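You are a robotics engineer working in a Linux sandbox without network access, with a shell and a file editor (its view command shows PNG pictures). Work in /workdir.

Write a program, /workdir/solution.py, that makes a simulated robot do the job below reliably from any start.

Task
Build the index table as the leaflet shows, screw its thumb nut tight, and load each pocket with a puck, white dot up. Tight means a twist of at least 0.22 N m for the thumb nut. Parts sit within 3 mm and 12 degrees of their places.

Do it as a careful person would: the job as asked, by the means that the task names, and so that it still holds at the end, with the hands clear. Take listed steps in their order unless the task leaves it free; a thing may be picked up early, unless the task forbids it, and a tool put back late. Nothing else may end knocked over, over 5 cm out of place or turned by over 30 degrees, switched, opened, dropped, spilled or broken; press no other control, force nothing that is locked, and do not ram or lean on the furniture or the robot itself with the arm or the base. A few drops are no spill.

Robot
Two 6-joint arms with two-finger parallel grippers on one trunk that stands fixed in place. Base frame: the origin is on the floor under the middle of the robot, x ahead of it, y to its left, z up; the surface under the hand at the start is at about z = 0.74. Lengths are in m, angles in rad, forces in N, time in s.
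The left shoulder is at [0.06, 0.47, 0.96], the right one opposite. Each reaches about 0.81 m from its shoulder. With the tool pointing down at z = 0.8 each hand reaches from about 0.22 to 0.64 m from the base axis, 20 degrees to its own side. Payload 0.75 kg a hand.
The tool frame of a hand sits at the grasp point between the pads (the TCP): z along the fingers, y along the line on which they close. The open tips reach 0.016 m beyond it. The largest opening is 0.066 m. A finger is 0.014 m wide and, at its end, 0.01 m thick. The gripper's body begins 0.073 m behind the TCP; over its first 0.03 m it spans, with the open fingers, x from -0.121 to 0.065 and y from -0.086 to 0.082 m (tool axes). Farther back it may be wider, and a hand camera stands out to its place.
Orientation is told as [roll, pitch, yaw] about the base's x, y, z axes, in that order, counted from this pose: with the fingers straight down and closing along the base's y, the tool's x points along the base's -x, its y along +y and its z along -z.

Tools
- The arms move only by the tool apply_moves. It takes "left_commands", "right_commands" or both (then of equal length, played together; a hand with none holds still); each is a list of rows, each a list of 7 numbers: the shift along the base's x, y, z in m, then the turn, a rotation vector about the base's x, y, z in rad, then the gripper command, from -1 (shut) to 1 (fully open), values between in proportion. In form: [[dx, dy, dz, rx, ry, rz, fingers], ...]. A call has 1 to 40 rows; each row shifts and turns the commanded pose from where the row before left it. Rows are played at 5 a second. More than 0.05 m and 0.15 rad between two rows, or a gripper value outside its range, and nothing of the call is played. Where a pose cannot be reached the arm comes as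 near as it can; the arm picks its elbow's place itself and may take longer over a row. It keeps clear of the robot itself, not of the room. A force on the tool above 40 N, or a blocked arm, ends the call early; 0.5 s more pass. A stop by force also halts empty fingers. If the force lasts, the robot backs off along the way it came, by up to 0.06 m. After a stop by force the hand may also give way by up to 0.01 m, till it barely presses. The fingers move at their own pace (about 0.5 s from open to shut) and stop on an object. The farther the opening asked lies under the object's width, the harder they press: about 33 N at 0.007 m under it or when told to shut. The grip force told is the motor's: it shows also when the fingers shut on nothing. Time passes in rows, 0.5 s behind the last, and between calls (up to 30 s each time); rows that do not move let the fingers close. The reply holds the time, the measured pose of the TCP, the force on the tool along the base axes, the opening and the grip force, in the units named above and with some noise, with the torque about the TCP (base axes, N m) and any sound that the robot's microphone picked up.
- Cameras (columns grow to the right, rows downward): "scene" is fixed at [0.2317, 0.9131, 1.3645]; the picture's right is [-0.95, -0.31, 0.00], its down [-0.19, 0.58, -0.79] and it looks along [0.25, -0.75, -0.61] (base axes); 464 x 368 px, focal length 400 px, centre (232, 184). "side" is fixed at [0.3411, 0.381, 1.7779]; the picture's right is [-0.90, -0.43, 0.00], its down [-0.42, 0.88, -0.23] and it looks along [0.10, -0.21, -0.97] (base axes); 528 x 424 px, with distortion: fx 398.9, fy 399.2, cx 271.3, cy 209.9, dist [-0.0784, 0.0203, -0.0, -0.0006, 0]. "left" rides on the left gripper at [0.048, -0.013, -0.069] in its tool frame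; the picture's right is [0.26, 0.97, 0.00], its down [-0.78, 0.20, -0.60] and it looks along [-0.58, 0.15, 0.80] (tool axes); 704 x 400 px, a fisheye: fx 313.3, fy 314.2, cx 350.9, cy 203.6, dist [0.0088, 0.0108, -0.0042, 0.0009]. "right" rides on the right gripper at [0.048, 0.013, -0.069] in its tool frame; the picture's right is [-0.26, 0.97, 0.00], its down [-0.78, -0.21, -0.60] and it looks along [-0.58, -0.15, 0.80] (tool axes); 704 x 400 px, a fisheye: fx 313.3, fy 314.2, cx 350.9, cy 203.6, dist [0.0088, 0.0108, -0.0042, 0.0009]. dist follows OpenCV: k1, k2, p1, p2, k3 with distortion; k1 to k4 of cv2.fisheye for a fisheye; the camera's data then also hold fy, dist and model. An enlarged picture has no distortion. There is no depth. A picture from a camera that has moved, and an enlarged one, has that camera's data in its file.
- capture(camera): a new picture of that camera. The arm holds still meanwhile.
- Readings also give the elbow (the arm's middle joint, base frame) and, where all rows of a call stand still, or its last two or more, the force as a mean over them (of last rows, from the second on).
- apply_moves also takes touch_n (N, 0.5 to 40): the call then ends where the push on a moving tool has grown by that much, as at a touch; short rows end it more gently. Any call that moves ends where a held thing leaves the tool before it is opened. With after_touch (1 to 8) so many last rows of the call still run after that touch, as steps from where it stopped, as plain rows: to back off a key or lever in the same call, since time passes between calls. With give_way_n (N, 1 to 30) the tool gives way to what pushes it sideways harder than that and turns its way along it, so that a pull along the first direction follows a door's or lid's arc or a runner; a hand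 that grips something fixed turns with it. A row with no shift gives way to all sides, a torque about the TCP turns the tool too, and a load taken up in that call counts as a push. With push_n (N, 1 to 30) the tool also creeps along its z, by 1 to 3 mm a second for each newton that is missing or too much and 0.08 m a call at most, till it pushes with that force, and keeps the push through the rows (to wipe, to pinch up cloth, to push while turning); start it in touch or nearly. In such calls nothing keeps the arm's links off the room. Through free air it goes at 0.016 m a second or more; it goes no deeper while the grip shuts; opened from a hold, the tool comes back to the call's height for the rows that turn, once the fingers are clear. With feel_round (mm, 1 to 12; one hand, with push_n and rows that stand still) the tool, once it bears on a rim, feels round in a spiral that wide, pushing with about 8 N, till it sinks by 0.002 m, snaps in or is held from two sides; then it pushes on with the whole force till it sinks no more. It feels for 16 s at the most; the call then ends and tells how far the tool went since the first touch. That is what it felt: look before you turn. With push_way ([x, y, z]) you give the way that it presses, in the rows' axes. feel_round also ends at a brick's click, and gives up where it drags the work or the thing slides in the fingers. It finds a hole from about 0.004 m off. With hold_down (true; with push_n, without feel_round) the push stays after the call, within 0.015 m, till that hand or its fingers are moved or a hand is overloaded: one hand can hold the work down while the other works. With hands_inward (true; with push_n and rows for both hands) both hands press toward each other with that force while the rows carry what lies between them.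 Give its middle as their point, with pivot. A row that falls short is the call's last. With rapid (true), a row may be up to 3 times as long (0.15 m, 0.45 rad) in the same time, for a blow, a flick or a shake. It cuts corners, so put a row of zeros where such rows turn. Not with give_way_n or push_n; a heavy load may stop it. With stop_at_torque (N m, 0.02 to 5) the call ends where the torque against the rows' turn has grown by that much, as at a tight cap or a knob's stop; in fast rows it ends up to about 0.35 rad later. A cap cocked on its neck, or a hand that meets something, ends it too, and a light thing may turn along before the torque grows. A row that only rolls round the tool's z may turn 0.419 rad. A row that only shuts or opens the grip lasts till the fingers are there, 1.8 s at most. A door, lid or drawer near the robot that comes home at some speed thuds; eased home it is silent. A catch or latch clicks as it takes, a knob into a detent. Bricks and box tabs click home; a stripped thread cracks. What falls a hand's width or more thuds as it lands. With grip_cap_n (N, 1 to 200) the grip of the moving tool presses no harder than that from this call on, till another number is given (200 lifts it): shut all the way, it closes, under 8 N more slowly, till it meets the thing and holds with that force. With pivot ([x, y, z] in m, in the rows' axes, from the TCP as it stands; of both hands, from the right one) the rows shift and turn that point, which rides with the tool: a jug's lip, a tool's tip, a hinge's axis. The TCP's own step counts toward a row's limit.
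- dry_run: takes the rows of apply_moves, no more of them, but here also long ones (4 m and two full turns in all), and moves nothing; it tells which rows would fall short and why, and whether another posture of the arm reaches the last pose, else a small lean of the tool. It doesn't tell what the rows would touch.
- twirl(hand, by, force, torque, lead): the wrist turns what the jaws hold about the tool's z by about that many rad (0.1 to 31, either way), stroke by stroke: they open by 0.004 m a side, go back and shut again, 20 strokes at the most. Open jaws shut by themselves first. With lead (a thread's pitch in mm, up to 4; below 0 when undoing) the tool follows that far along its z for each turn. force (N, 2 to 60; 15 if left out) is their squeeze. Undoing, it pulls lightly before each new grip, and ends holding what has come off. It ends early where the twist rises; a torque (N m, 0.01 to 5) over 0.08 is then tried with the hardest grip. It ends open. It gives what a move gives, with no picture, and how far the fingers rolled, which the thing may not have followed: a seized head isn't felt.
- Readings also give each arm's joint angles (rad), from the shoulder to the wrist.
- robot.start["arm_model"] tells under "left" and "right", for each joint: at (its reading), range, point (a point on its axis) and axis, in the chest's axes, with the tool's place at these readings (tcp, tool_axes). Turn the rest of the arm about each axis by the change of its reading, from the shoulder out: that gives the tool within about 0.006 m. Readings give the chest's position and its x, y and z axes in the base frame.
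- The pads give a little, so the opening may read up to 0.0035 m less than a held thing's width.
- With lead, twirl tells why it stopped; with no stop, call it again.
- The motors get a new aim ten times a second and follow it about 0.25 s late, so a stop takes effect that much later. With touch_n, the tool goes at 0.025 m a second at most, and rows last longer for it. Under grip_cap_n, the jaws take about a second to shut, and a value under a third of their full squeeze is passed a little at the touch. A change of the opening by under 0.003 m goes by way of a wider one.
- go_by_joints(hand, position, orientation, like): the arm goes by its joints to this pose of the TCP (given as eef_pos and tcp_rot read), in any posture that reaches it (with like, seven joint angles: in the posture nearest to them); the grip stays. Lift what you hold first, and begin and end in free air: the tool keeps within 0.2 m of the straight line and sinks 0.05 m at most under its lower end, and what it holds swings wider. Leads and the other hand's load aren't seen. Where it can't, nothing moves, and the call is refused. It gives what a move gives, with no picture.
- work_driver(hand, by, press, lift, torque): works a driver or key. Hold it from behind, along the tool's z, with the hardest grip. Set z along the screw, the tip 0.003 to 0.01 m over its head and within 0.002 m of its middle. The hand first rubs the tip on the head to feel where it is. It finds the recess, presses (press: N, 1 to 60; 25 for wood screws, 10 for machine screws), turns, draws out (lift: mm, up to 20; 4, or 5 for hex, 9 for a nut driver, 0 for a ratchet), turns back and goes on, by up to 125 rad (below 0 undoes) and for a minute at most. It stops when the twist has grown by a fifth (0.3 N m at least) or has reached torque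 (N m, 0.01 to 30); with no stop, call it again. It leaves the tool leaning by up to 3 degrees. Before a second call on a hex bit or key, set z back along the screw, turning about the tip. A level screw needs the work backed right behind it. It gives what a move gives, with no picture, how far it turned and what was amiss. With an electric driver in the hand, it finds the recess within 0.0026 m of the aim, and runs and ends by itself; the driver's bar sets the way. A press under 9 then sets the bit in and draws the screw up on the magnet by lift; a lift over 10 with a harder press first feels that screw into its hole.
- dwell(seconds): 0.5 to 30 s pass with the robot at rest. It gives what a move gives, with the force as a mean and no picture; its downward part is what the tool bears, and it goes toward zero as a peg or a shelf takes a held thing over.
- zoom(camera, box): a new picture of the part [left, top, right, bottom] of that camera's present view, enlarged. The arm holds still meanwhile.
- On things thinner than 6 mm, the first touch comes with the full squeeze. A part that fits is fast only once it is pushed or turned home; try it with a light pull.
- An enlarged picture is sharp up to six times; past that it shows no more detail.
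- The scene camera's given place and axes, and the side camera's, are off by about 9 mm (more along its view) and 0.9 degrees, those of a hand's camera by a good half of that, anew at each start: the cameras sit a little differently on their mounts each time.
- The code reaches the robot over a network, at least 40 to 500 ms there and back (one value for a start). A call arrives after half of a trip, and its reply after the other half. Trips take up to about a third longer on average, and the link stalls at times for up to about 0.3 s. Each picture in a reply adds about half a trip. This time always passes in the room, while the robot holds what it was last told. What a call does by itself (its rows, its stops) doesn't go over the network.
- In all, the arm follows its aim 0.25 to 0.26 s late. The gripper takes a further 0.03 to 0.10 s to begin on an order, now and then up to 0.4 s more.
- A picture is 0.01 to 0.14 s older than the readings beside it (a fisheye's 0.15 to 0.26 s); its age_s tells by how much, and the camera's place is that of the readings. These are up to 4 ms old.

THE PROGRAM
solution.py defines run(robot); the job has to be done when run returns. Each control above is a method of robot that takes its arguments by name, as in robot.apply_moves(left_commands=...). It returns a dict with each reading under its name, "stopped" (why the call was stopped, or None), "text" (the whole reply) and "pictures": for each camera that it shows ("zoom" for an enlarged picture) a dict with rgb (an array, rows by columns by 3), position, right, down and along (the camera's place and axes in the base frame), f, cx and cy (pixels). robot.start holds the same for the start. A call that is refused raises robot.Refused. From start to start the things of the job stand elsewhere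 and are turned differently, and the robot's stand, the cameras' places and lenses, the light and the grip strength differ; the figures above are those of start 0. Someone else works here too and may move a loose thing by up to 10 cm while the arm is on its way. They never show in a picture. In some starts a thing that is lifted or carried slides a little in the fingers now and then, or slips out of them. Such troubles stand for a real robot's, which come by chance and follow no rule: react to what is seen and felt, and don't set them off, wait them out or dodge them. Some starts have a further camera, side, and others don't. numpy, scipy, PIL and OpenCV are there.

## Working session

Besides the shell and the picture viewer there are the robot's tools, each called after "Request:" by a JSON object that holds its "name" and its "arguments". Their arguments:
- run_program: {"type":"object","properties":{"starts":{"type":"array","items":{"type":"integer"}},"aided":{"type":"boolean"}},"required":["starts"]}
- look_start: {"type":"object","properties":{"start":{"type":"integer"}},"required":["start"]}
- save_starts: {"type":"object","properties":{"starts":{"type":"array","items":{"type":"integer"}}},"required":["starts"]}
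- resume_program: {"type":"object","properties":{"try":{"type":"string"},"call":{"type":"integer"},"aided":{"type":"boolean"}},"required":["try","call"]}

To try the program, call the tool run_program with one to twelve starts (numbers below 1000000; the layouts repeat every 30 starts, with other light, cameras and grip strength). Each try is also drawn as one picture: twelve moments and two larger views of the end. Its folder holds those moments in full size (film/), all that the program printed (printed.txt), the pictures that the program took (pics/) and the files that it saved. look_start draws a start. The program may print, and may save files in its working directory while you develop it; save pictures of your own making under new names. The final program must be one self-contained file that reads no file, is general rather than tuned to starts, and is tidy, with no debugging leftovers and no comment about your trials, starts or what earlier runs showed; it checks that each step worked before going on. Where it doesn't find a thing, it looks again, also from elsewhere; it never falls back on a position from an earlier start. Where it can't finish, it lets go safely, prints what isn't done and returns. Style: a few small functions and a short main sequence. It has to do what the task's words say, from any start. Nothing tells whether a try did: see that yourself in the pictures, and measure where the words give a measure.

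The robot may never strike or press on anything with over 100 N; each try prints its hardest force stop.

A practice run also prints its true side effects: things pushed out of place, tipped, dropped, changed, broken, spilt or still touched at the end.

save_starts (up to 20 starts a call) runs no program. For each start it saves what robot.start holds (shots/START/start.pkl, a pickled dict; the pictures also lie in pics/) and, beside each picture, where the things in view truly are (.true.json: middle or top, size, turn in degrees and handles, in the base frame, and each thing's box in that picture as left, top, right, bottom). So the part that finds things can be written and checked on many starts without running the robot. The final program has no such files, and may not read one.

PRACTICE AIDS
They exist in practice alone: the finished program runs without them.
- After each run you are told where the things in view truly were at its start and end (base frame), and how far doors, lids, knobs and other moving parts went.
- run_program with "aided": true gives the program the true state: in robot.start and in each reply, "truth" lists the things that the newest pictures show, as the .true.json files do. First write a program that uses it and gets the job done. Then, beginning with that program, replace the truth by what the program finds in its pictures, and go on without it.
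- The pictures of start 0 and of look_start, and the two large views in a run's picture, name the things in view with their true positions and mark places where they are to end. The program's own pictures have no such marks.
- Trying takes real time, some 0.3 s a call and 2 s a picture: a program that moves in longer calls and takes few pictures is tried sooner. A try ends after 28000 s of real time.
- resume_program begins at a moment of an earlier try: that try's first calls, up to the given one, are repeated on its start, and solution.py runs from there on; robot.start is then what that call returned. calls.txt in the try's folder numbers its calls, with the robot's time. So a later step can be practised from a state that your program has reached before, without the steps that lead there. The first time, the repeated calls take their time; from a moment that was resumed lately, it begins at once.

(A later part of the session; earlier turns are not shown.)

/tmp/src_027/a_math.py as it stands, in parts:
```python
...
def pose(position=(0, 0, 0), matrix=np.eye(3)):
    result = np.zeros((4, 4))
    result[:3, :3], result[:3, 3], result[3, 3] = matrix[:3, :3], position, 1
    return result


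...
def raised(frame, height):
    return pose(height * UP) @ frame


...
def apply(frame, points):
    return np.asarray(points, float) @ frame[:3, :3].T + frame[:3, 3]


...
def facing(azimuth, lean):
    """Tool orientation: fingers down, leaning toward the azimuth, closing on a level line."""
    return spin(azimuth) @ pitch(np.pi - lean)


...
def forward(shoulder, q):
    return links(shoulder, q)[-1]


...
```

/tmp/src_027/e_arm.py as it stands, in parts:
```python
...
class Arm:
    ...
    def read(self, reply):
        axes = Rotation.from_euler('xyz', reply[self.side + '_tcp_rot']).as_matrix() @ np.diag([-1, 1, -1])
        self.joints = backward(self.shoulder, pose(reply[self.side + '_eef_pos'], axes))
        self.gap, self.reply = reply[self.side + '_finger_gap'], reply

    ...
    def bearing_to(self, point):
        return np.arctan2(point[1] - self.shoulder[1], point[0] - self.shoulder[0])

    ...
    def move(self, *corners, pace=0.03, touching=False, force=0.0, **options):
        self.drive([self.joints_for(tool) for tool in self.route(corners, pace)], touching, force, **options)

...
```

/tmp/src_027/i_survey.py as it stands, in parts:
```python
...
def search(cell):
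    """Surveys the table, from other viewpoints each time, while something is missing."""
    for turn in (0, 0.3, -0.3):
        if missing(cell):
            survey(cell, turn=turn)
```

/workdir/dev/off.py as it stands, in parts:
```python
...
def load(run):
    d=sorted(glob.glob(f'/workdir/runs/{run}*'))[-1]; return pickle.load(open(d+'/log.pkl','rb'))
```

```bash
cd /workdir; cat dev/hook.py dev/cells.py dev/build.py dev/events.py dev/drysim.py dev/show.py; nproc; free -g
```

```text
"""development wrapper: logs calls and views, keeps checkpoints"""
import glob, pickle, sys, time, os, io, contextlib, traceback
def note(*a): print('[%d]'%CALLS[0],*a,flush=True)
for f in sorted(glob.glob('/workdir/src/[a-z]_*.py')): exec(compile(open(f).read(),f,'exec'))
np.set_printoptions(precision=1,suppress=True,linewidth=170,formatter={'float':lambda v:('%.4f'%v if 0<abs(v)<1 and FINE[0] else '%.1f'%v)})
FINE=[True]
def _fmt(a):
    if isinstance(a,np.ndarray) and a.dtype.kind=='f' and a.ndim==1:
        return '['+' '.join(('%.1f' if len(a)==6 else '%.4f')%v for v in a)+']'
    if isinstance(a,list) and a and isinstance(a[0],float): return '['+' '.join('%.2f'%v for v in a)+']'
    return a
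def note(*a): print('[%d]'%CALLS[0],*map(_fmt,a),flush=True)
LOG=[]; REPLIES=[]; CALLS=[0]; CKPT={}; CELL_=[None]; T0=time.time()
class Spy:
    def __init__(s,robot): s.r=robot; s.start=robot.start; s.Refused=robot.Refused; s.time=0
    def __getattr__(s,name):
        f=getattr(s.r,name)
        def call(**k):
            if time.time()-T0>LIMIT[0]: raise RuntimeError('dev time limit')
            r=f(**k); CALLS[0]+=1; s.time=r.get('time_s',s.time); s.last=r
            if r.get('stopped') or 'sound' in r or any(w in r.get('text','') for w in ('thud','click','crack')): note('!!',r.get('stopped'),r.get('sound'),[l for l in r.get('text','').split('\n') if any(w in l for w in ('thud','click','crack','sound'))])
            if 'left_finger_gap' in r: REPLIES.append((CALLS[0],name,{a:b for a,b in r.items() if a not in('pictures','text','truth')},{a:b for a,b in k.items()}))
            if 'truth' in r: s.truth=r['truth']
            return r
        return call
_picture=Arm.picture
def picture(self,take,**o):
    n=CALLS[0]; v=_picture(self,take,**o)
    RETAKES[0]+=CALLS[0]-n-1
    v.call=CALLS[0]; c=CELL_[0]
    LOG.append(dict(call=CALLS[0],side=self.side,gap=self.gap,offsets=self.offsets.copy(),mount=self.mount.copy(),who=[sys._getframe(k).f_code.co_name for k in (2,3,4)],tag=TAG[0],lens={k:x for k,x in v.lens.items() if k!='rgb'},png=cv2.imencode('.jpg',v.rgb,[cv2.IMWRITE_JPEG_QUALITY,97])[1],
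        held=c and c.held and c.held.kind.name,hold=c and c.hold,things=c and [(t.kind.name,t.frame,t.fitted) for t in c.things]))
    return v
LIMIT=[7000]; TAG=['']; RETAKES=[0]
Arm.picture=picture
def state(cell):
    return dict(calls=CALLS[0],base=cell.base,board=cell.board,things=[(t.kind.name,t.frame,t.fitted) for t in cell.things],
        working=cell.working and cell.arms.index(cell.working),held=cell.held and cell.things.index(cell.held),hold=cell.hold,
        arms=[{k:v for k,v in a.__dict__.items() if k not in('robot','reply')} for a in cell.arms],cal=[(a.offsets,a.mount) for a in cell.arms])
def checkpoint(cell,name):
    CKPT[CALLS[0]]=pickle.loads(pickle.dumps(state(cell))); note('== checkpoint',name,'real %.0f s'%(time.time()-T0),'cpu %.0f s'%time.process_time(),'sim %.0f s'%cell.arms[0].robot.time)
def restore(robot,run,call):
    s=pickle.load(open(sorted(glob.glob(f'/workdir/runs/{run}*'))[-1]+'/ckpt.pkl','rb'))[call]
    cell=Cell.__new__(Cell); KN={k.name:k for k in KINDS}; cell.arms=[]
    for d in s['arms']:
        a=Arm.__new__(Arm); a.__dict__.update(d); a.robot=robot; cell.arms.append(a)
    cell.base,cell.board,cell.hold=s['base'],s['board'],s['hold']; cell.things=[Thing(KN[n],f,x) for n,f,x in s['things']]
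    cell.working=None if s['working'] is None else cell.arms[s['working']]; cell.held=None if s['held'] is None else cell.things[s['held']]
    cell.mishaps=[]; CALLS[0]=call; return cell
def session(robot,body,resume=None):
    robot=Spy(robot); cell=restore(robot,*resume) if resume else Cell(robot); CELL_[0]=cell
    with open('notes.txt','w') as f, contextlib.redirect_stdout(f):
        try: body(cell)
        except Exception: print(traceback.format_exc())
        finally:
            checkpoint(cell,'end'); pickle.dump((LOG,state(cell)),open('log.pkl','wb')); pickle.dump(REPLIES,open('replies.pkl','wb')); pickle.dump(CKPT,open('ckpt.pkl','wb'))
def whole(robot,resume=None,first=0):
    """the whole job, or from a checkpoint on (first = number of steps done)"""
    def body(cell):
        global calibrate,search,make_room
        steps=[k for k in KINDS for _ in range(k.count)][max(first,0):]
        if resume:
            calibrate=lambda c:None; real=search
            def search(c):
                global search; search=real
            if first>=0: make_room=lambda *a:None
        try: build(cell,steps)
        except Trouble as t: print('NOT DONE',t,[k.name for k in steps])
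        clear_hands(cell); print('FINISHED',not steps)
    session(robot,body,resume)
exec(open('/workdir/dev/off.py').read())
import re
KN={k.name:k for k in KINDS}
def rundir(run): return sorted(glob.glob(f'/workdir/runs/{run}*'))[-1]
def cell_from(run,call=None):
    ck=pickle.load(open(rundir(run)+'/ckpt.pkl','rb')); s=ck[call or max(ck)]
    cell=Cell.__new__(Cell); cell.arms=[]
    for d in s['arms']:
        a=Arm.__new__(Arm); a.__dict__.update(d); cell.arms.append(a)
    cell.base,cell.board,cell.hold=s['base'],s['board'],s['hold']; cell.things=[Thing(KN[n],f,x) for n,f,x in s['things']]
    cell.working=None if s['working'] is None else cell.arms[s['working']]; cell.held=None; cell.mishaps=[]
    return cell
def notes(run):
    out=[]
    for l in open(rundir(run)+'/notes.txt'):
        m=re.match(r'\[(\d+)\] (.*)',l)
        if m: out.append((int(m[1]),m[2]))
    return out
"""writes the final solution.py from the sources, without the development calls"""
import glob,re,sys
text=''.join(open(f).read() for f in sorted(glob.glob('/workdir/src/[a-z]_*.py')))
text=''.join(l for l in text.splitlines(True) if not re.match(r'\s*(note|checkpoint)\(',l))
text=re.sub(r'\n{4,}','\n\n\n',text)
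assert 'note(' not in text and 'checkpoint(' not in text
compile(text,'solution.py','exec')
open(sys.argv[1] if len(sys.argv)>1 else '/workdir/solution.py','w').write(text)
print(len(text.splitlines()),'lines')
import sys,glob,re
for d in sorted(sum([glob.glob(f'/workdir/runs/{r}*') for r in sys.argv[1:]],[])):
    try: L=open(d+'/notes.txt').read().split('\n')
    except: continue
    out=[];n=0
    for l in L:
        if '] pick ' in l: n+=1
        m=re.match(r'\[(\d+)\] held ([a-z ]+) \[(.*?)\] \[(.*?)\] gap (.*)',l)
        if m:
            v=list(map(float,m[4].split()))
            if abs(v[2])>2 or abs(v[4])>60 or abs(v[0])>3.5: out.append(f'#{n}@{m[1]} {m[2].split()[-1]} x{v[0]} z{v[2]} t{v[4]}')
        elif l and not l.startswith('[') and not l.startswith(' ') and 'FINISHED' not in l: out.append(f'#{n} <{l[:75]}>')
    o=[]
    for x in out:
        if not o or o[-1]!=x: o.append(x)
    print(d.split('/')[-1],n,'picks;',' | '.join(o[:14]),L[-3][:20])
"""the whole sequence on true layouts with ideal arms: checks plans, ways and clearances"""
exec(open('/workdir/dev/off.py').read())
L=pickle.load(open('/workdir/dev/layouts.pkl','rb'))
class R: start=pickle.load(open('/workdir/shots/9/start.pkl','rb'))
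KN={k.name:k for k in KINDS}; OUT=[]; C=[None]; WORST=[]; TGT=[None]; ROT=[0]
def note(*a):
    if a[0]=='plan': OUT.append('%s:%s%.1f(%.1f)'%(a[1].split()[-1],a[2][0],a[7],a[4]))
    if a[0]=='stroke plan': OUT.append('stroke:%s%.1f(%.1f)'%(a[1][0],a[3],a[2]))
    if a[0]=='stroke': ROT[0]+=1
checkpoint=lambda *a:None
def drive(s,goals,touching=False,force=0,rest=True,**o):
    c=C[0]; who=[sys._getframe(k).f_code.co_name for k in (1,2,3)]
    pts=c.obstacles(c.held,TGT[0])
    for q in goals:
        t=forward(s.shoulder,q); r=hand_clearance(t,s.gap,pts)+.004
        if c.held and 'go' in who: r=min(r,part_clearance(c.held.kind,raised(t@c.hold,.003),pts)+.003)
        lim=(q<LOWEST-.03).any() or (q>HIGHEST+.03).any()
        if (r<0.001 and 'dip' not in who) or lim: WORST.append((round(float(r),4),lim and q.round(2).tolist(),who[1:],OUT[-1:] ))
    if 'orbit' in who and force==1.0: s.tw=getattr(s,'tw',0)+abs(yaw_of(forward(s.shoulder,goals[-1])@inverse(s.tool())))
    s.joints=goals[-1]
Arm.drive=drive; Arm.play=lambda *a,**k:None; Arm.push=lambda s:0; Arm.twist=lambda s:.1 if s.tw<38 else .6
def grip(s,o): s.opening=o; s.gap=o or TGT[0].kind.width
Arm.grip=grip
measure=lambda arm,kind,frame,heights=0:frame; measure_held=lambda *a:True
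_ap=approach
def approach(cell,arm,thing,hand):
    TGT[0]=None; r=_ap(cell,arm,thing,hand); TGT[0]=thing; return r
_sa=set_aside
def set_aside(cell,thing): OUT.append('aside:'+thing.kind.name); return _sa(cell,thing)
calibrate=lambda c:None; search=lambda c:None
for n in map(int,sys.argv[1:]):
    l=L[n]; cell=C[0]=Cell(R); cell.base=upright(*l['base'],TABLE,-np.pi/2); t=time.time(); OUT.clear(); WORST.clear(); ROT[0]=0
    for th in l['things']:
        c=th['centre']; yaw=np.radians(th['yaw'])
        if th['name']=='peg board': cell.board=upright(c[0],c[1],TABLE,yaw)@pose((.0675,0,0))
        elif th['name'] in KN:
            k=KN[th['name']]; f=upright(c[0],c[1],c[2]-k.height/2,yaw)
            if k is CRANK: f=f@pose((-.0085,0,0))
            cell.things.append(Thing(k,f))
    steps=[k for k in KINDS for _ in range(k.count)]
    try: build(cell,steps); TGT[0]=None; clear_hands(cell)
    except Trouble as e: OUT.append('FAIL '+str(e))
    print(n,' '.join(OUT),'strokes',ROT[0],'%ds'%(time.time()-t),flush=True)
    seen=set()
    for w in sorted(WORST,key=lambda w:w[0]):
        key=str(w[2:])
        if key not in seen: seen.add(key); print('    ',w)
"""show.py run:call ... - logged pictures with what was believed (yellow: before, green: next belief)"""
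import sys
exec(open('/workdir/dev/off.py').read())
KN={k.name:k for k in KINDS}; ims=[]; cache={}
only=[a[1:] for a in sys.argv[1:] if a.startswith('+')]
for a in sys.argv[1:]:
    if a.startswith('+'): continue
    run,c=a.split(':'); L,S=cache.setdefault(run,load(run)); i=min(range(len(L)),key=lambda i:abs(L[i]['call']-int(c))); e=L[i]; v=entry_view(e); cam=v.camera()
    im=(255*(v.rgb/255.)**.75).astype(np.uint8); n=L[i+1] if i+1<len(L) else dict(S,held=None)
    if e['held']: overlay(v,KN[e['held']].shape,inverse(v.arm.mount)@n['hold'],im,(0,255,0))
    else:
        for name,f,x in n['things']:
            if (not only or any(o in name for o in only)) and apply(inverse(cam),f[:3,3])[2]>0.02: overlay(v,KN[name].shape,inverse(cam)@f,im,(0,255,0))
    cv2.putText(im,a+' '+e['who'][1],(20,30),0,.8,(255,255,0),2); ims.append(im)
mont(ims,cols=min(3,len(ims)),size=620)
2
               total        used        free      shared  buff/cache   available
Mem:               3           0           3           0           0           3
Swap:              0           0           0
```

```bash
cd /workdir; cat > /tmp/t1.py <<'E'
exec(open('/workdir/dev/cells.py').read())
d=pickle.load(open('runs/028_start11/dry.pkl','rb'))
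rows=[]
for side,tool,q,p,r in d:
    m=re.search(r'short by ([\d.]+)',r['text']); short=float(m[1]) if m else 0
    t=raised(tool,short); c=apply(t,HAND_CORNERS); k=c[:,0].argmin()
    pts=[(0,0,-0.09),(0,0,-0.2)]
    rows.append((short,p,c[k].round(3),apply(t,pts)[:,[0,2]].round(3).ravel()))
for r in sorted(rows,key=lambda r:r[2][0]):
    if r[1][2]<.8 and r[2][0]<.2: print(r[0],r[1],r[2],r[3])
E
python3 /tmp/t1.py; grep -n "sleeve" runs/027_start11/notes.txt | head -30; tail -30 runs/027_start11/notes.txt
```

```text
0.106 (0.2, 0.1, 0.745, 0, -1.5) [0.073 0.086 0.939] [0.2   0.941 0.2   1.051]
0.079 (0.2, 0.0, 0.745, 0, -1.5) [ 0.073 -0.005  0.912] [0.2   0.914 0.2   1.024]
0.078 (0.2, -0.05, 0.745, 0, -1.5) [ 0.073 -0.052  0.911] [0.2   0.913 0.2   1.023]
0.078 (0.2, -0.1, 0.745, 0, -1.5) [ 0.073 -0.099  0.911] [0.2   0.913 0.2   1.023]
0.109 (0.2, 0.2, 0.745, 0, -1.5) [0.076 0.171 0.942] [0.2   0.944 0.2   1.054]
0.112 (0.2, 0.1, 0.745, 0.3, 0) [0.095 0.136 0.95 ] [0.191 0.943 0.179 1.048]
0.11 (0.2, 0.0, 0.745, 0.3, 0) [0.097 0.043 0.948] [0.192 0.941 0.183 1.046]
0.11 (0.2, -0.05, 0.745, 0.3, 0) [ 0.099 -0.004  0.948] [0.193 0.941 0.185 1.046]
0.108 (0.2, -0.1, 0.745, 0.3, 0) [ 0.1   -0.052  0.946] [0.194 0.939 0.186 1.044]
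0.109 (0.2, -0.15, 0.745, 0.3, 0) [ 0.101 -0.1    0.947] [0.194 0.94  0.187 1.045]
0.02 (0.23, 0.0, 0.745, 0, -1.5) [ 0.103 -0.013  0.853] [0.23  0.855 0.23  0.965]
0.019 (0.23, -0.05, 0.745, 0, -1.5) [ 0.103 -0.059  0.852] [0.23  0.854 0.23  0.964]
0.02 (0.23, 0.0, 0.745, 0, 1.5) [0.103 0.013 0.853] [0.23  0.855 0.23  0.965]
0.019 (0.23, -0.05, 0.745, 0, 1.5) [0.103 0.059 0.852] [0.23  0.854 0.23  0.964]
0.111 (0.2, 0.2, 0.745, 0, 0) [0.105 0.196 0.966] [0.2   0.946 0.2   1.056]
0.111 (0.2, 0.1, 0.745, 0, 0) [0.105 0.107 0.966] [0.2   0.946 0.2   1.056]
0.02 (0.23, 0.1, 0.745, 0, -1.5) [0.105 0.077 0.853] [0.23  0.855 0.23  0.965]
0.022 (0.23, 0.1, 0.745, 0, 1.5) [ 0.105 -0.077  0.855] [0.23  0.857 0.23  0.967]
0.108 (0.2, 0.0, 0.745, 0, 0) [0.106 0.014 0.963] [0.2   0.943 0.2   1.053]
0.109 (0.2, -0.05, 0.745, 0, 0) [ 0.107 -0.034  0.964] [0.2   0.944 0.2   1.054]
0.107 (0.2, -0.1, 0.745, 0, 0) [ 0.107 -0.082  0.962] [0.2   0.942 0.2   1.052]
0.047 (0.23, 0.2, 0.745, 0, -1.5) [0.109 0.161 0.88 ] [0.23  0.882 0.23  0.992]
0.048 (0.23, 0.2, 0.745, 0, 1.5) [ 0.109 -0.161  0.881] [0.23  0.883 0.23  0.993]
0.079 (0.23, 0.1, 0.745, 0.3, 0) [0.122 0.128 0.917] [0.219 0.91  0.205 1.015]
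0.079 (0.23, 0.1, 0.745, 0.3, 0) [ 0.122 -0.128  0.917] [0.219 0.91  0.205 1.015]
0.077 (0.23, 0.0, 0.745, 0.3, 0) [0.125 0.037 0.915] [0.221 0.908 0.21  1.013]
0.077 (0.23, 0.0, 0.745, 0.3, 0) [ 0.125 -0.037  0.915] [0.221 0.908 0.21  1.013]
0.075 (0.23, -0.05, 0.745, 0.3, 0) [ 0.126 -0.01   0.913] [0.222 0.906 0.212 1.011]
0.075 (0.23, -0.05, 0.745, 0.3, 0) [0.126 0.01  0.913] [0.222 0.906 0.212 1.011]
0.108 (0.2, 0.2, 0.745, 0, 1.5) [0.127 0.201 0.943] [0.2   0.943 0.2   1.053]
0.072 (0.2, 0.1, 0.745, 0, 1.5) [0.127 0.11  0.907] [0.2   0.907 0.2   1.017]
0.078 (0.23, -0.1, 0.745, 0.3, 0) [ 0.127 -0.057  0.916] [0.222 0.909 0.213 1.014]
0.079 (0.23, -0.1, 0.745, 0.3, 0) [0.127 0.057 0.917] [0.222 0.91  0.213 1.015]
0.071 (0.2, 0.0, 0.745, 0, 1.5) [0.128 0.015 0.906] [0.2   0.906 0.2   1.016]
0.081 (0.23, -0.15, 0.745, 0.3, 0) [ 0.128 -0.105  0.919] [0.223 0.912 0.214 1.017]
0.081 (0.23, -0.15, 0.745, 0.3, 0) [0.128 0.105 0.919] [0.223 0.912 0.214 1.017]
0.069 (0.2, -0.05, 0.745, 0, 1.5) [ 0.129 -0.033  0.904] [0.2   0.904 0.2   1.014]
0.07 (0.2, -0.1, 0.745, 0, 1.5) [ 0.129 -0.082  0.905] [0.2   0.905 0.2   1.015]
0.006 (0.26, -0.05, 0.745, 0, -1.5) [ 0.133 -0.065  0.839] [0.26  0.841 0.26  0.951]
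0.006 (0.26, 0.0, 0.745, 0, -1.5) [ 0.134 -0.02   0.839] [0.26  0.841 0.26  0.951]
0.074 (0.23, 0.1, 0.745, 0, 0) [0.135 0.1   0.929] [0.23  0.909 0.23  1.019]
0.074 (0.23, 0.1, 0.745, 0, 0) [ 0.135 -0.1    0.929] [0.23  0.909 0.23  1.019]
0.074 (0.23, 0.2, 0.745, 0, 0) [0.136 0.188 0.929] [0.23  0.909 0.23  1.019]
0.072 (0.23, 0.0, 0.745, 0, 0) [0.136 0.008 0.927] [0.23  0.907 0.23  1.017]
0.07 (0.23, -0.05, 0.745, 0, 0) [ 0.136 -0.039  0.925] [0.23  0.905 0.23  1.015]
0.006 (0.26, 0.1, 0.745, 0, -1.5) [0.136 0.069 0.839] [0.26  0.841 0.26  0.951]
0.076 (0.23, 0.2, 0.745, 0, 0) [ 0.136 -0.188  0.931] [0.23  0.911 0.23  1.021]
0.072 (0.23, 0.0, 0.745, 0, 0) [ 0.136 -0.008  0.927] [0.23  0.907 0.23  1.017]
0.07 (0.23, -0.05, 0.745, 0, 0) [0.136 0.039 0.925] [0.23  0.905 0.23  1.015]
0.004 (0.26, 0.2, 0.745, 0, -1.5) [0.142 0.152 0.837] [0.26  0.839 0.26  0.949]
0.03 (0.26, 0.1, 0.745, 0.3, 0) [0.151 0.121 0.868] [0.247 0.861 0.232 0.966]
0.028 (0.26, 0.0, 0.745, 0.3, 0) [0.153 0.031 0.866] [0.25  0.859 0.237 0.964]
0.021 (0.23, 0.2, 0.745, 0, 1.5) [0.154 0.257 0.876] [0.23  0.856 0.23  0.966]
0.029 (0.26, -0.05, 0.745, 0.3, 0) [ 0.154 -0.015  0.867] [0.25  0.86  0.239 0.965]
0.021 (0.23, 0.2, 0.745, 0, -1.5) [ 0.154 -0.257  0.876] [0.23  0.856 0.23  0.966]
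0.03 (0.26, -0.1, 0.745, 0.3, 0) [ 0.155 -0.062  0.868] [0.251 0.861 0.24  0.966]
0.011 (0.23, 0.1, 0.745, 0, 1.5) [0.157 0.104 0.846] [0.23  0.846 0.23  0.956]
0.017 (0.23, 0.0, 0.745, 0, 1.5) [0.157 0.011 0.852] [0.23  0.852 0.23  0.962]
0.012 (0.23, 0.1, 0.745, 0, -1.5) [ 0.157 -0.104  0.847] [0.23  0.847 0.23  0.957]
0.018 (0.23, 0.0, 0.745, 0, -1.5) [ 0.157 -0.011  0.853] [0.23  0.853 0.23  0.963]
0.02 (0.23, -0.05, 0.745, 0, 1.5) [ 0.158 -0.037  0.855] [0.23  0.855 0.23  0.965]
0.021 (0.23, -0.05, 0.745, 0, -1.5) [0.158 0.037 0.856] [0.23  0.856 0.23  0.966]
0 (0.29, -0.05, 0.745, 0, -1.5) [ 0.164 -0.071  0.833] [0.29  0.835 0.29  0.945]
0 (0.26, 0.1, 0.745, 0, 0) [0.165 0.094 0.855] [0.26  0.835 0.26  0.945]
0 (0.26, 0.0, 0.745, 0, 0) [0.165 0.003 0.855] [0.26  0.835 0.26  0.945]
0 (0.26, -0.05, 0.745, 0, 0) [ 0.165 -0.044  0.855] [0.26  0.835 0.26  0.945]
0 (0.29, 0.0, 0.745, 0, -1.5) [ 0.165 -0.026  0.833] [0.29  0.835 0.29  0.945]
0 (0.26, 0.2, 0.745, 0, 0) [0.167 0.181 0.855] [0.26  0.835 0.26  0.945]
0 (0.29, 0.1, 0.745, 0, -1.5) [0.169 0.061 0.833] [0.29  0.835 0.29  0.945]
0 (0.29, 0.2, 0.745, 0, -1.5) [0.176 0.144 0.975] [0.29  0.835 0.29  0.945]
0 (0.26, 0.2, 0.745, 0, 1.5) [0.18  0.251 0.855] [0.26  0.835 0.26  0.945]
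0 (0.29, 0.1, 0.745, 0.3, 0) [0.18  0.115 0.838] [0.276 0.831 0.259 0.936]
0 (0.29, 0.0, 0.745, 0.3, 0) [0.182 0.026 0.838] [0.278 0.831 0.264 0.936]
0 (0.29, -0.05, 0.745, 0.3, 0) [ 0.183 -0.02   0.838] [0.279 0.831 0.266 0.936]
0 (0.29, -0.1, 0.745, 0.3, 0) [ 0.184 -0.067  0.838] [0.28  0.831 0.268 0.936]
0 (0.26, 0.1, 0.745, 0, 1.5) [0.187 0.1   0.835] [0.26  0.835 0.26  0.945]
0 (0.26, 0.0, 0.745, 0, 1.5) [0.187 0.007 0.835] [0.26  0.835 0.26  0.945]
0 (0.26, -0.05, 0.745, 0, 1.5) [ 0.187 -0.041  0.835] [0.26  0.835 0.26  0.945]
0 (0.29, 0.0, 0.745, 0, 0) [ 0.195 -0.002  0.855] [0.29  0.835 0.29  0.945]
0 (0.29, -0.05, 0.745, 0, 0) [ 0.195 -0.048  0.855] [0.29  0.835 0.29  0.945]
0 (0.32, -0.05, 0.745, 0, -1.5) [ 0.195 -0.077  0.833] [0.32  0.835 0.32  0.945]
0 (0.29, 0.1, 0.745, 0, 0) [0.196 0.089 0.855] [0.29  0.835 0.29  0.945]
0 (0.32, 0.0, 0.745, 0, -1.5) [ 0.197 -0.032  0.833] [0.32  0.835 0.32  0.945]
0 (0.29, 0.2, 0.745, 0, 0) [0.199 0.175 0.855] [0.29  0.835 0.29  0.945]
12:[67] inspect spacer sleeve 0.55 [0.4960 -0.0746 0.7514] 0.01
16:[74] inspect spacer sleeve 0.87 [0.2441 -0.0976 0.7402] 0.0
18:[76] inspect spacer sleeve 0.48 [0.4947 -0.0765 0.7543] 0.0
24:[85] inspect spacer sleeve 0.32 [0.4870 -0.0190 0.7492] 0.0
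27:[90] inspect spacer sleeve 0.31 [0.4949 -0.0100 0.7447] 0.01
29:[95] inspect spacer sleeve 0.38 [0.4813 -0.1016 0.7575] 0.0
41:[128] room spacer sleeve 0.01 0.01 0.0002 0.0
136:[329] plan spacer sleeve left cost 0.5 0.5 lean 0.1 [0.4588 0.2105 0.8070]
137:[333] measure spacer sleeve 0.74 [3.2 -1.3 -3.3 9.2 -2.3 0.5]
138:[346] pick spacer sleeve [-1.5 1.0 -5.8 1.2 2.4 -0.7]
139:the hand does not get down to the spacer sleeve
140:[353] inspect spacer sleeve 0.82 [0.2444 -0.0975 0.7408] 0.0
141:[353] plan spacer sleeve left cost 0.58 0.58 lean 0.1 [0.4588 0.2105 0.8070]
142:[358] measure spacer sleeve 0.8 [2.7 -1.4 -3.5 5.3 -3.2 0.2]
143:[380] pick spacer sleeve [0.4 -47.3 -2.3 -175.3 -5.2 -222.2]
144:the hand does not get down to the spacer sleeve
145:[386] inspect spacer sleeve 0.83 [0.2441 -0.0977 0.7411] 0.0
146:[386] plan spacer sleeve left cost 0.59 0.59 lean 0.1 [0.4588 0.2105 0.8070]
147:[391] measure spacer sleeve 0.74 [2.7 0.1 -1.7 -3.7 -0.9 0.1]
  File "/workdir/src/k_handling.py", line 320, in fit
    move_thing(cell, thing, leg)
    ~~~~~~~~~~^^^^^^^^^^^^^^^^^^
  File "/workdir/src/k_handling.py", line 258, in move_thing
    pick_up(cell, leg.arm, thing, leg.hand)
    ~~~~~~~^^^^^^^^^^^^^^^^^^^^^^^^^^^^^^^^
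  File "/workdir/src/k_handling.py", line 106, in pick_up
    descend(arm, thing.kind, thing.frame @ hand)
    ~~~~~~~^^^^^^^^^^^^^^^^^^^^^^^^^^^^^^^^^^^^^
  File "/workdir/src/k_handling.py", line 84, in descend
    arm.settle(hover(tool, 0.4), 0.0015, 0.003)
    ~~~~~~~~~~^^^^^^^^^^^^^^^^^^^^^^^^^^^^^^^^^
  File "/workdir/src/e_arm.py", line 156, in settle
    self.drive([self.joints + step / 2, self.joints + step])
    ~~~~~~~~~~^^^^^^^^^^^^^^^^^^^^^^^^^^^^^^^^^^^^^^^^^^^^^^
  File "/workdir/src/e_arm.py", line 91, in drive
    self.play(aims + [last + self.lag(last) + push] * rest, **options)
    ~~~~~~~~~^^^^^^^^^^^^^^^^^^^^^^^^^^^^^^^^^^^^^^^^^^^^^^^^^^^^^^^^^
  File "/workdir/src/e_arm.py", line 75, in play
    self.read(self.robot.apply_moves(**{self.side + '_commands': rows[first:first + 40]}, **options))
              ~~~~~~~~~~~~~~~~~~~~~~^^^^^^^^^^^^^^^^^^^^^^^^^^^^^^^^^^^^^^^^^^^^^^^^^^^^^^^^^^^^^^^^
  File "<string>", line 20, in call
    return self._answer()
           ~~~~~~~~~~~~^^
Refused: row 1 steps farther than a row can; nothing moved

[392] == checkpoint end real 1621 s cpu 223 s sim 864 s
```

```bash
cd /workdir; ls runs/027_start11; sed -n 334,348p runs/027_start11/calls.txt | cut -c1-400; python3 - <<'E'
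import pickle, numpy as np
R=pickle.load(open('/workdir/runs/027_start11/replies.pkl','rb'))
for c,n,r,k in R:
    if 334<=c<=348 or 359<=c<=382:
        print(c,n,{a:b for a,b in r.items() if a in('left_eef_pos','left_tcp_rot','stopped','left_contact_force')}, np.round(np.sum(k['left_commands'],0),4) if 'left_commands' in k else '', [a for a in r if not a.startswith(('left','right'))])
E
```

```text
calls.txt
ckpt.pkl
film
film.png
log.pkl
notes.txt
pics
printed.txt
replies.pkl
solution.py
334 759.3 s apply_moves
335 761.0 s apply_moves
336 762.4 s apply_moves
337 763.4 s apply_moves
338 764.4 s apply_moves
339 765.3 s apply_moves
340 766.3 s apply_moves
341 767.3 s apply_moves
342 768.2 s apply_moves
343 769.2 s apply_moves
344 770.2 s apply_moves
345 771.1 s apply_moves
346 772.1 s apply_moves
347 773.5 s apply_moves
348 776.1 s apply_moves
334 apply_moves {'stopped': None, 'left_eef_pos': [0.2468, -0.0931, 0.78], 'left_tcp_rot': [0.07, -0.082, -1.256], 'left_contact_force': [-3.0, 11.4, 0.5]} [ 0.0034 -0.0019 -0.0397  0.0105  0.0028 -0.0077  1.2727] ['stopped', 'time_s', 'chest position', 'chest axes']
335 apply_moves {'stopped': None, 'left_eef_pos': [0.2486, -0.0945, 0.7753], 'left_tcp_rot': [0.075, -0.082, -1.258], 'left_contact_force': [-0.1, 0.6, -0.3]} [ 2.2000e-03 -2.0000e-03 -2.0000e-03 -1.0000e-03 -8.5000e-03  1.0000e-04
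  1.0606e+00] ['stopped', 'time_s', 'chest position', 'chest axes']
336 apply_moves {'stopped': None, 'left_eef_pos': [0.2501, -0.0967, 0.7616], 'left_tcp_rot': [0.073, -0.086, -1.258], 'left_contact_force': [-3.6, 11.8, 2.4]} [ 9.0000e-04 -2.1000e-03 -1.9400e-02 -4.8000e-03  4.7000e-03 -1.0000e-03
  1.4848e+00] ['stopped', 'time_s', 'chest position', 'chest axes']
337 apply_moves {'stopped': None, 'left_eef_pos': [0.2502, -0.0968, 0.7616], 'left_tcp_rot': [0.073, -0.086, -1.258], 'left_contact_force': [-4.3, 10.3, 1.4]} [-7.0000e-04  5.0000e-04 -5.8000e-03  1.0000e-04  2.9000e-03 -7.0000e-04
  1.0606e+00] ['stopped', 'time_s', 'chest position', 'chest axes']
338 apply_moves {'stopped': None, 'left_eef_pos': [0.2504, -0.0969, 0.7616], 'left_tcp_rot': [0.073, -0.087, -1.258], 'left_contact_force': [-4.4, 10.0, 2.9]} [-9.0000e-04  7.0000e-04 -5.7000e-03  1.0000e-04  3.2000e-03 -6.0000e-04
  1.0606e+00] ['stopped', 'time_s', 'chest position', 'chest axes']
339 apply_moves {'stopped': None, 'left_eef_pos': [0.2505, -0.0969, 0.7616], 'left_tcp_rot': [0.073, -0.087, -1.258], 'left_contact_force': [-3.1, 10.2, 1.7]} [-1.1000e-03  8.0000e-04 -5.7000e-03  8.0000e-04  4.2000e-03 -5.0000e-04
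  1.0606e+00] ['stopped', 'time_s', 'chest position', 'chest axes']
340 apply_moves {'stopped': None, 'left_eef_pos': [0.2506, -0.097, 0.7616], 'left_tcp_rot': [0.073, -0.087, -1.258], 'left_contact_force': [-4.0, 9.0, 1.8]} [-1.2000e-03  9.0000e-04 -5.7000e-03  7.0000e-04  4.6000e-03 -4.0000e-04
  1.0606e+00] ['stopped', 'time_s', 'chest position', 'chest axes']
341 apply_moves {'stopped': None, 'left_eef_pos': [0.2505, -0.0969, 0.7619], 'left_tcp_rot': [0.073, -0.087, -1.258], 'left_contact_force': [-4.0, 8.3, 2.0]} [-1.3000e-03  1.1000e-03 -5.7000e-03  7.0000e-04  4.9000e-03 -3.0000e-04
  1.0606e+00] ['stopped', 'time_s', 'chest position', 'chest axes']
342 apply_moves {'stopped': None, 'left_eef_pos': [0.2506, -0.097, 0.7618], 'left_tcp_rot': [0.073, -0.087, -1.257], 'left_contact_force': [-2.9, 8.0, 1.2]} [-1.2000e-03  1.0000e-03 -6.0000e-03  7.0000e-04  4.6000e-03 -2.0000e-04
  1.0606e+00] ['stopped', 'time_s', 'chest position', 'chest axes']
343 apply_moves {'stopped': None, 'left_eef_pos': [0.2507, -0.097, 0.7618], 'left_tcp_rot': [0.073, -0.087, -1.257], 'left_contact_force': [-3.8, 7.8, 2.1]} [-1.3000e-03  1.2000e-03 -5.9000e-03  7.0000e-04  4.7000e-03 -1.0000e-03
  1.0606e+00] ['stopped', 'time_s', 'chest position', 'chest axes']
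344 apply_moves {'stopped': None, 'left_eef_pos': [0.2508, -0.097, 0.7618], 'left_tcp_rot': [0.071, -0.087, -1.257], 'left_contact_force': [-2.0, 7.5, 1.5]} [-1.4000e-03  1.3000e-03 -5.8000e-03  6.0000e-04  5.1000e-03 -9.0000e-04
  1.0606e+00] ['stopped', 'time_s', 'chest position', 'chest axes']
345 apply_moves {'stopped': None, 'left_eef_pos': [0.2509, -0.0971, 0.7617], 'left_tcp_rot': [0.071, -0.087, -1.257], 'left_contact_force': [-2.8, 7.5, 0.7]} [-1.5000e-03  1.4000e-03 -5.8000e-03  6.0000e-04  5.4000e-03 -6.0000e-04
  1.0606e+00] ['stopped', 'time_s', 'chest position', 'chest axes']
346 apply_moves {'stopped': None, 'left_eef_pos': [0.2509, -0.0971, 0.7617], 'left_tcp_rot': [0.071, -0.087, -1.257], 'left_contact_force': [-2.5, 6.1, 1.6]} [-1.6000e-03  1.6000e-03 -5.7000e-03  6.0000e-04  5.6000e-03 -4.0000e-04
  1.0606e+00] ['stopped', 'time_s', 'chest position', 'chest axes']
347 apply_moves {'stopped': None, 'left_eef_pos': [0.2515, -0.097, 0.7614], 'left_tcp_rot': [0.075, -0.089, -1.258], 'left_contact_force': [-3.5, 7.6, 1.5]} [0.     0.     0.     0.     0.     0.     1.1697] ['stopped', 'time_s', 'chest position', 'chest axes']
348 apply_moves {'stopped': None, 'left_eef_pos': [0.2561, -0.1049, 0.8296], 'left_tcp_rot': [0.087, -0.072, -1.258], 'left_contact_force': [4.6, -16.1, -1.7]} [ 4.6000e-03 -7.7000e-03  8.2000e-02 -8.0000e-04 -1.1500e-02  4.3000e-03
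  5.2636e+00] ['stopped', 'time_s', 'chest position', 'chest axes']
359 apply_moves {'stopped': None, 'left_eef_pos': [0.2848, -0.0107, 0.8814], 'left_tcp_rot': [-0.068, -0.201, -1.774], 'left_contact_force': [-1.6, 3.7, -1.9]} [ 0.1011  0.0494 -0.0071 -0.0218  0.1036 -0.1036  2.7576] ['stopped', 'time_s', 'chest position', 'chest axes']
360 apply_moves {'stopped': None, 'left_eef_pos': [0.3756, -0.012, 0.8432], 'left_tcp_rot': [-0.256, -0.094, -1.772], 'left_contact_force': [-1.4, 1.1, 1.9]} [ 0.1079 -0.0017 -0.0435  0.1729  0.1698 -0.0276  1.4848] ['stopped', 'time_s', 'chest position', 'chest axes']
361 apply_moves {'stopped': None, 'left_eef_pos': [0.3763, -0.013, 0.8421], 'left_tcp_rot': [-0.253, -0.098, -1.77], 'left_contact_force': [-1.3, 2.4, 0.3]} [-0.1012 -0.071  -0.0275  0.1245 -0.0416 -0.4047  1.4848] ['stopped', 'time_s', 'chest position', 'chest axes']
362 apply_moves {'stopped': None, 'left_eef_pos': [0.2371, -0.026, 0.8299], 'left_tcp_rot': [-0.258, -0.162, -2.206], 'left_contact_force': [-0.5, 0.9, -2.3]} [-0.1368 -0.0166 -0.0065 -0.0604  0.0292 -0.4336  1.4848] ['stopped', 'time_s', 'chest position', 'chest axes']
363 apply_moves {'stopped': None, 'left_eef_pos': [0.2996, -0.1215, 0.8027], 'left_tcp_rot': [0.026, -0.251, -2.052], 'left_contact_force': [-1.2, 4.2, 1.5]} [ 0.0665 -0.0966 -0.036  -0.2207 -0.1934  0.2302  1.4848] ['stopped', 'time_s', 'chest position', 'chest axes']
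364 apply_moves {'stopped': None, 'left_eef_pos': [0.2112, -0.0567, 0.8062], 'left_tcp_rot': [-0.11, -0.216, -1.988], 'left_contact_force': [1.3, 0.4, -3.5]} [-0.1289  0.0858  0.0298  0.0846  0.1439  0.0371  1.4848] ['stopped', 'time_s', 'chest position', 'chest axes']
365 apply_moves {'stopped': None, 'left_eef_pos': [0.2925, -0.128, 0.7924], 'left_tcp_rot': [0.103, -0.18, -1.995], 'left_contact_force': [0.8, -4.1, 1.6]} [ 0.1271 -0.0953 -0.0394 -0.0268 -0.2978  0.0807  1.4848] ['stopped', 'time_s', 'chest position', 'chest axes']
366 apply_moves {'stopped': None, 'left_eef_pos': [0.2093, -0.0369, 0.8137], 'left_tcp_rot': [-0.005, -0.103, -1.862], 'left_contact_force': [1.9, -5.7, -2.7]} [-0.093   0.0951  0.034   0.0919  0.0847  0.1138  1.4848] ['stopped', 'time_s', 'chest position', 'chest axes']
367 apply_moves {'stopped': None, 'left_eef_pos': [0.3168, -0.1279, 0.7939], 'left_tcp_rot': [0.29, -0.082, -1.888], 'left_contact_force': [0.2, -1.4, 1.3]} [ 0.1593 -0.1242 -0.0471 -0.0661 -0.4186  0.0087  1.9091] ['stopped', 'time_s', 'chest position', 'chest axes']
368 apply_moves {'stopped': None, 'left_eef_pos': [0.2398, -0.0106, 0.8283], 'left_tcp_rot': [0.23, 0.056, -1.662], 'left_contact_force': [2.2, -8.4, -1.5]} [-0.0804  0.1138  0.0444  0.1256  0.0367  0.2212  1.4848] ['stopped', 'time_s', 'chest position', 'chest axes']
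369 apply_moves {'stopped': None, 'left_eef_pos': [0.3203, -0.0734, 0.7883], 'left_tcp_rot': [0.342, 0.162, -1.629], 'left_contact_force': [-2.9, 6.8, 1.3]} [ 0.1036 -0.0762 -0.0646  0.1465 -0.1468  0.0422  1.4848] ['stopped', 'time_s', 'chest position', 'chest axes']
370 apply_moves {'stopped': None, 'left_eef_pos': [0.2274, -0.0111, 0.7902], 'left_tcp_rot': [0.101, 0.157, -1.47], 'left_contact_force': [4.0, -10.4, -3.4]} [-0.1258  0.0694  0.0116 -0.0418  0.32    0.2545  3.6061] ['stopped', 'time_s', 'chest position', 'chest axes']
371 apply_moves {'stopped': None, 'left_eef_pos': [0.2484, -0.0478, 0.7603], 'left_tcp_rot': [0.045, 0.115, -1.55], 'left_contact_force': [-3.8, 11.1, 2.1]} [ 0.0573 -0.0789 -0.0844 -0.0867  0.1124 -0.1806  1.4848] ['stopped', 'time_s', 'chest position', 'chest axes']
372 apply_moves {'stopped': None, 'left_eef_pos': [0.2489, -0.0495, 0.7593], 'left_tcp_rot': [0.045, 0.112, -1.55], 'left_contact_force': [-4.8, 11.5, 1.2]} [ 0.0128 -0.0466 -0.0329 -0.126   0.088  -0.1581  1.0606] ['stopped', 'time_s', 'chest position', 'chest axes']
373 apply_moves {'stopped': None, 'left_eef_pos': [0.2489, -0.0497, 0.7594], 'left_tcp_rot': [0.045, 0.112, -1.55], 'left_contact_force': [-4.3, 11.1, 2.2]} [ 0.0122 -0.0463 -0.0263 -0.1286  0.0571 -0.176   1.0606] ['stopped', 'time_s', 'chest position', 'chest axes']
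374 apply_moves {'stopped': None, 'left_eef_pos': [0.249, -0.0498, 0.7594], 'left_tcp_rot': [0.045, 0.112, -1.55], 'left_contact_force': [-3.1, 10.2, 1.7]} [ 0.0129 -0.0467 -0.0212 -0.1299  0.0217 -0.1883  1.0606] ['stopped', 'time_s', 'chest position', 'chest axes']
375 apply_moves {'stopped': None, 'left_eef_pos': [0.249, -0.0498, 0.7594], 'left_tcp_rot': [0.045, 0.112, -1.55], 'left_contact_force': [-3.1, 9.4, 2.0]} [ 0.0135 -0.0464 -0.0157 -0.1284 -0.0157 -0.1948  1.0606] ['stopped', 'time_s', 'chest position', 'chest axes']
376 apply_moves {'stopped': None, 'left_eef_pos': [0.249, -0.0499, 0.7594], 'left_tcp_rot': [0.045, 0.112, -1.55], 'left_contact_force': [-2.9, 8.9, 1.6]} [ 0.0141 -0.0453 -0.0101 -0.1243 -0.0541 -0.1953  1.0606] ['stopped', 'time_s', 'chest position', 'chest axes']
377 apply_moves {'stopped': None, 'left_eef_pos': [0.2491, -0.05, 0.7594], 'left_tcp_rot': [0.045, 0.112, -1.55], 'left_contact_force': [-3.7, 9.0, 1.2]} [ 0.0143 -0.0431 -0.0042 -0.1183 -0.0916 -0.1895  1.0606] ['stopped', 'time_s', 'chest position', 'chest axes']
378 apply_moves {'stopped': None, 'left_eef_pos': [0.249, -0.0504, 0.7594], 'left_tcp_rot': [0.045, 0.11, -1.55], 'left_contact_force': [-2.5, 8.2, 1.5]} [ 0.014  -0.0401  0.0016 -0.1107 -0.1274 -0.1775  1.0606] ['stopped', 'time_s', 'chest position', 'chest axes']
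379 apply_moves {'stopped': None, 'left_eef_pos': [0.249, -0.0504, 0.7593], 'left_tcp_rot': [0.045, 0.11, -1.55], 'left_contact_force': [-2.3, 7.8, 1.8]} [ 0.0136 -0.0359  0.0068 -0.0997 -0.1605 -0.1596  1.0606] ['stopped', 'time_s', 'chest position', 'chest axes']
380 apply_moves {'stopped': None, 'left_eef_pos': [0.249, -0.0505, 0.7593], 'left_tcp_rot': [0.045, 0.11, -1.55], 'left_contact_force': [-3.4, 7.7, 1.4]} [ 0.0128 -0.0313  0.0118 -0.09   -0.1897 -0.1361  1.0606] ['stopped', 'time_s', 'chest position', 'chest axes']
381 apply_moves {'stopped': None, 'left_eef_pos': [0.248, -0.0509, 0.7591], 'left_tcp_rot': [0.038, 0.11, -1.557], 'left_contact_force': [-2.4, 6.2, 1.6]} [0.     0.     0.     0.     0.     0.     1.1697] ['stopped', 'time_s', 'chest position', 'chest axes']
382 apply_moves {'stopped': None, 'left_eef_pos': [0.2643, -0.0494, 0.796], 'left_tcp_rot': [-0.098, 0.206, -1.428], 'left_contact_force': [-2.8, 6.0, 0.6]} [ 2.7300e-02 -1.4000e-03  4.7500e-02  1.1250e-01  1.3220e-01  1.6990e-01
  5.8485e+00] ['stopped', 'time_s', 'chest position', 'chest axes']
```

```bash
cd /workdir; cat > solution.py <<'E'
exec(open('/workdir/dev/hook.py').read())
def run(robot):
    arms=[Arm(robot,'left'),Arm(robot,'right')]
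    for arm in arms[::-1]:
        arm.move(pose((0.27,0.52*arm.sign,1.07),facing(0,0)))
    arm=arms[0]
    p=np.array([0.215,0.1,0.95]); t=pose(p,facing(arm.bearing_to(p),0))
    arm.move(t); print(arm.reply['text'][:1500]); print({k:v for k,v in arm.reply.items() if k not in('pictures','text')})
    arm.move(raised(t,-0.14)); print(arm.reply['text'][:1500]); print({k:v for k,v in arm.reply.items() if k not in('pictures','text')})
    print(forward(arm.shoulder,arm.aim)[:3,3])
    r=robot.apply_moves(left_commands=[[0,0,0.02,0,0,0,1]]*2+[[0,0,0,0,0,0,1]]*2); print(r['text'][:1500])
E
```

```text
(no output)
```

Request:
{"name": "run_program", "arguments": {"starts": [11]}}

```text
start 11: the program ran to its end; ended at 16 s after 5 calls; force stops 0; side effects: none; picture: runs/029_start11/film.png
truly, at the start (base frame, m): ball bearing middle [0.491, 0.111, 0.757], turned -55.0 degrees; spindle middle [0.495, -0.07, 0.803], turned -92.0 degrees; geneva cross middle [0.397, 0.032, 0.751], turned -84.0 degrees; drive crank middle [0.6, 0.087, 0.753], turned -91.0 degrees; spacer sleeve middle [0.245, -0.095, 0.748], turned 106.0 degrees; index disc middle [0.501, 0.549, 0.754], turned -163.0 degrees; clamp washer middle [0.565, -0.082, 0.744], turned -167.0 degrees; work puck middle [0.488, 0.374, 0.749], turned 145.0 degrees; work puck middle [0.609, 0.26, 0.749], turned 30.0 degrees; work puck middle [0.32, 0.166, 0.749], turned 25.0 degrees; work puck middle [0.307, 0.255, 0.749], turned -4.0 degrees; thumb nut middle [0.368, -0.068, 0.75], turned 116.0 degrees; peg board middle [0.497, -0.003, 0.754], turned -92.0 degrees
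truly, at the end (base frame, m): ball bearing middle [0.491, 0.111, 0.757], turned -55.0 degrees; spindle middle [0.495, -0.07, 0.803], turned -92.0 degrees; geneva cross middle [0.397, 0.032, 0.751], turned -84.0 degrees; drive crank middle [0.6, 0.087, 0.753], turned -91.0 degrees; spacer sleeve middle [0.245, -0.095, 0.748], turned 106.0 degrees; index disc middle [0.501, 0.549, 0.754], turned -163.0 degrees; clamp washer middle [0.565, -0.082, 0.744], turned -167.0 degrees; work puck middle [0.488, 0.374, 0.749], turned 145.0 degrees; work puck middle [0.609, 0.26, 0.749], turned 30.0 degrees; work puck middle [0.32, 0.166, 0.749], turned 25.0 degrees; work puck middle [0.307, 0.255, 0.749], turned -4.0 degrees; thumb nut middle [0.368, -0.068, 0.75], turned 116.0 degrees; peg board middle [0.497, -0.003, 0.754], turned -92.0 degrees
each, approached as far as the arm can: row 4 (row 4: the arm would meet the robot's body; short by 0.026 m and 0.0 rad)
right_eef_pos: [0.269, -0.5203, 1.0669]
right_tcp_rot: [-0.007, 0.002, 0.0]
right_contact_force: [0.1, 0.0, -0.2]
right_wrist_torque: [0.03, 0.07, 0.04]
right_finger_gap: 0.0661
right_grip_force: 0.0
right_joint angles: [-0.23, -0.476, 0.0, 2.004, -0.007, 1.614, -0.232]
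right_elbow: [-0.0223, -0.4522, 1.2563]
left joints allow a turn about the tool's z of: [2.967, -2.967]
chest position: [0.0001, 0.0, 0.9602]
chest axes: [[1.0, 0.0, 0.0], [0.0, 1.0, 0.0], [0.0, 0.0, 1.0]]
{'stopped': None, 'time_s': 13.9, 'left_eef_pos': [0.2185, 0.0988, 0.851], 'left_tcp_rot': [-0.002, -0.005, -1.171], 'left_contact_force': [1.4, 0.1, 2.8], 'left_wrist_torque': [0.04, 0.05, 0.02], 'left_finger_gap': 0.0659, 'left_grip_force': 0.1, 'left_joint angles': [1.166, 0.342, 0.0, 1.84, 0.003, 0.955, -0.007], 'left_elbow': [0.1257, 0.3258, 1.2243], 'left hand out of reach, approached as far as the arm can': "row 4 (row 4: the arm would meet the robot's body; short by 0.026 m and 0.0 rad)", 'right_eef_pos': [0.269, -0.5203, 1.0669], 'right_tcp_rot': [-0.007, 0.002, 0.0], 'right_contact_force': [0.1, 0.0, -0.2], 'right_wrist_torque': [0.03, 0.07, 0.04], 'right_finger_gap': 0.0661, 'right_grip_force': 0.0, 'right_joint angles': [-0.23, -0.476, 0.0, 2.004, -0.007, 1.614, -0.232], 'right_elbow': [-0.0223, -0.4522, 1.2563], "left joints allow a turn about the tool's z of": [2.967, -2.967], 'chest position': [0.0001, 0.0, 0.9602], 'chest axes': [[1.0, 0.0, 0.0], [0.0, 1.0, 0.0], [0.0, 0.0, 1.0]]}
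[0.2178 0.0919 0.8209]
time_s: 15.4
left_eef_pos: [0.2157, 0.1032, 0.8791]
left_tcp_rot: [-0.004, 0.032, -1.173]
left_contact_force: [-0.1, 0.0, -3.3]
left_mean force: [0.35, 0.27, -3.06]
left_wrist_torque: [-0.03, 0.03, 0.04]
left_finger_gap: 0.0659
left_grip_force: 0.2
left_joint angles: [1.168, 0.298, 0.0, 1.798, 0.003, 1.077, -0.007]
left_elbow: [0.1157, 0.3375, 1.23]
right_eef_pos: [0.2691, -0.5203, 1.067]
right_tcp_rot: [-0.007, 0.002, 0.0]
right_contact_force: [0.6, -1.6, 0.2]
right_mean force: [0.44, -0.7, -0.62]
right_wrist_torque: [0.03, 0.01, 0.06]
right_finger_gap: 0.0661
right_grip_force: 0.0
right_joint angles: [-0.23, -0.476, 0.0, 2.004, -0.007, 1.614, -0.232]
right_elbow: [-0.0223, -0.4522, 1.2563]
left joints allow a turn about the tool's z of: [2.967, -2.967]
chest position: [0.0001, 0.0, 0.9602]
chest axes: [[1.0, 0.0, 0.0], [0.0, 1.0, 0.0], [0.0, 0.0, 1.0]]
```

```bash
cd /workdir; python3 - <<'E'
import pickle, numpy as np,glob,collections
keys=collections.Counter()
for d in sorted(glob.glob('/workdir/runs/02[57]_*')):
    try: R=pickle.load(open(d+'/replies.pkl','rb'))
    except Exception as e: print(d,e); continue
    for c,n,r,k in R:
        keys.update(r.keys())
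        for a,b in r.items():
            if 'reach' in a and not d.endswith('027_start11'): print(d[-12:],c,a[:5],str(b)[:170])
print(keys)
E
```

```text
Counter({'stopped': 6920, 'time_s': 6920, 'left_eef_pos': 6920, 'left_tcp_rot': 6920, 'left_contact_force': 6920, 'left_wrist_torque': 6920, 'left_finger_gap': 6920, 'left_grip_force': 6920, 'left_joint angles': 6920, 'left_elbow': 6920, 'right_eef_pos': 6920, 'right_tcp_rot': 6920, 'right_contact_force': 6920, 'right_wrist_torque': 6920, 'right_finger_gap': 6920, 'right_grip_force': 6920, 'right_joint angles': 6920, 'right_elbow': 6920, 'chest position': 6920, 'chest axes': 6920, "left joints allow a turn about the tool's z of": 5139, "right joints allow a turn about the tool's z of": 1781, 'left_mean force': 918, 'right_mean force': 918, 'stops so far': 162, 'left hand out of reach, approached as far as the arm can': 34, 'stopped in row 5 (left hand)': 2, 'stopped in row 7 (right hand)': 1, 'stopped in row 9 (right hand)': 1, 'stopped in row 4 (left hand)': 1, 'stopped in row 3 (left hand)': 1})
```

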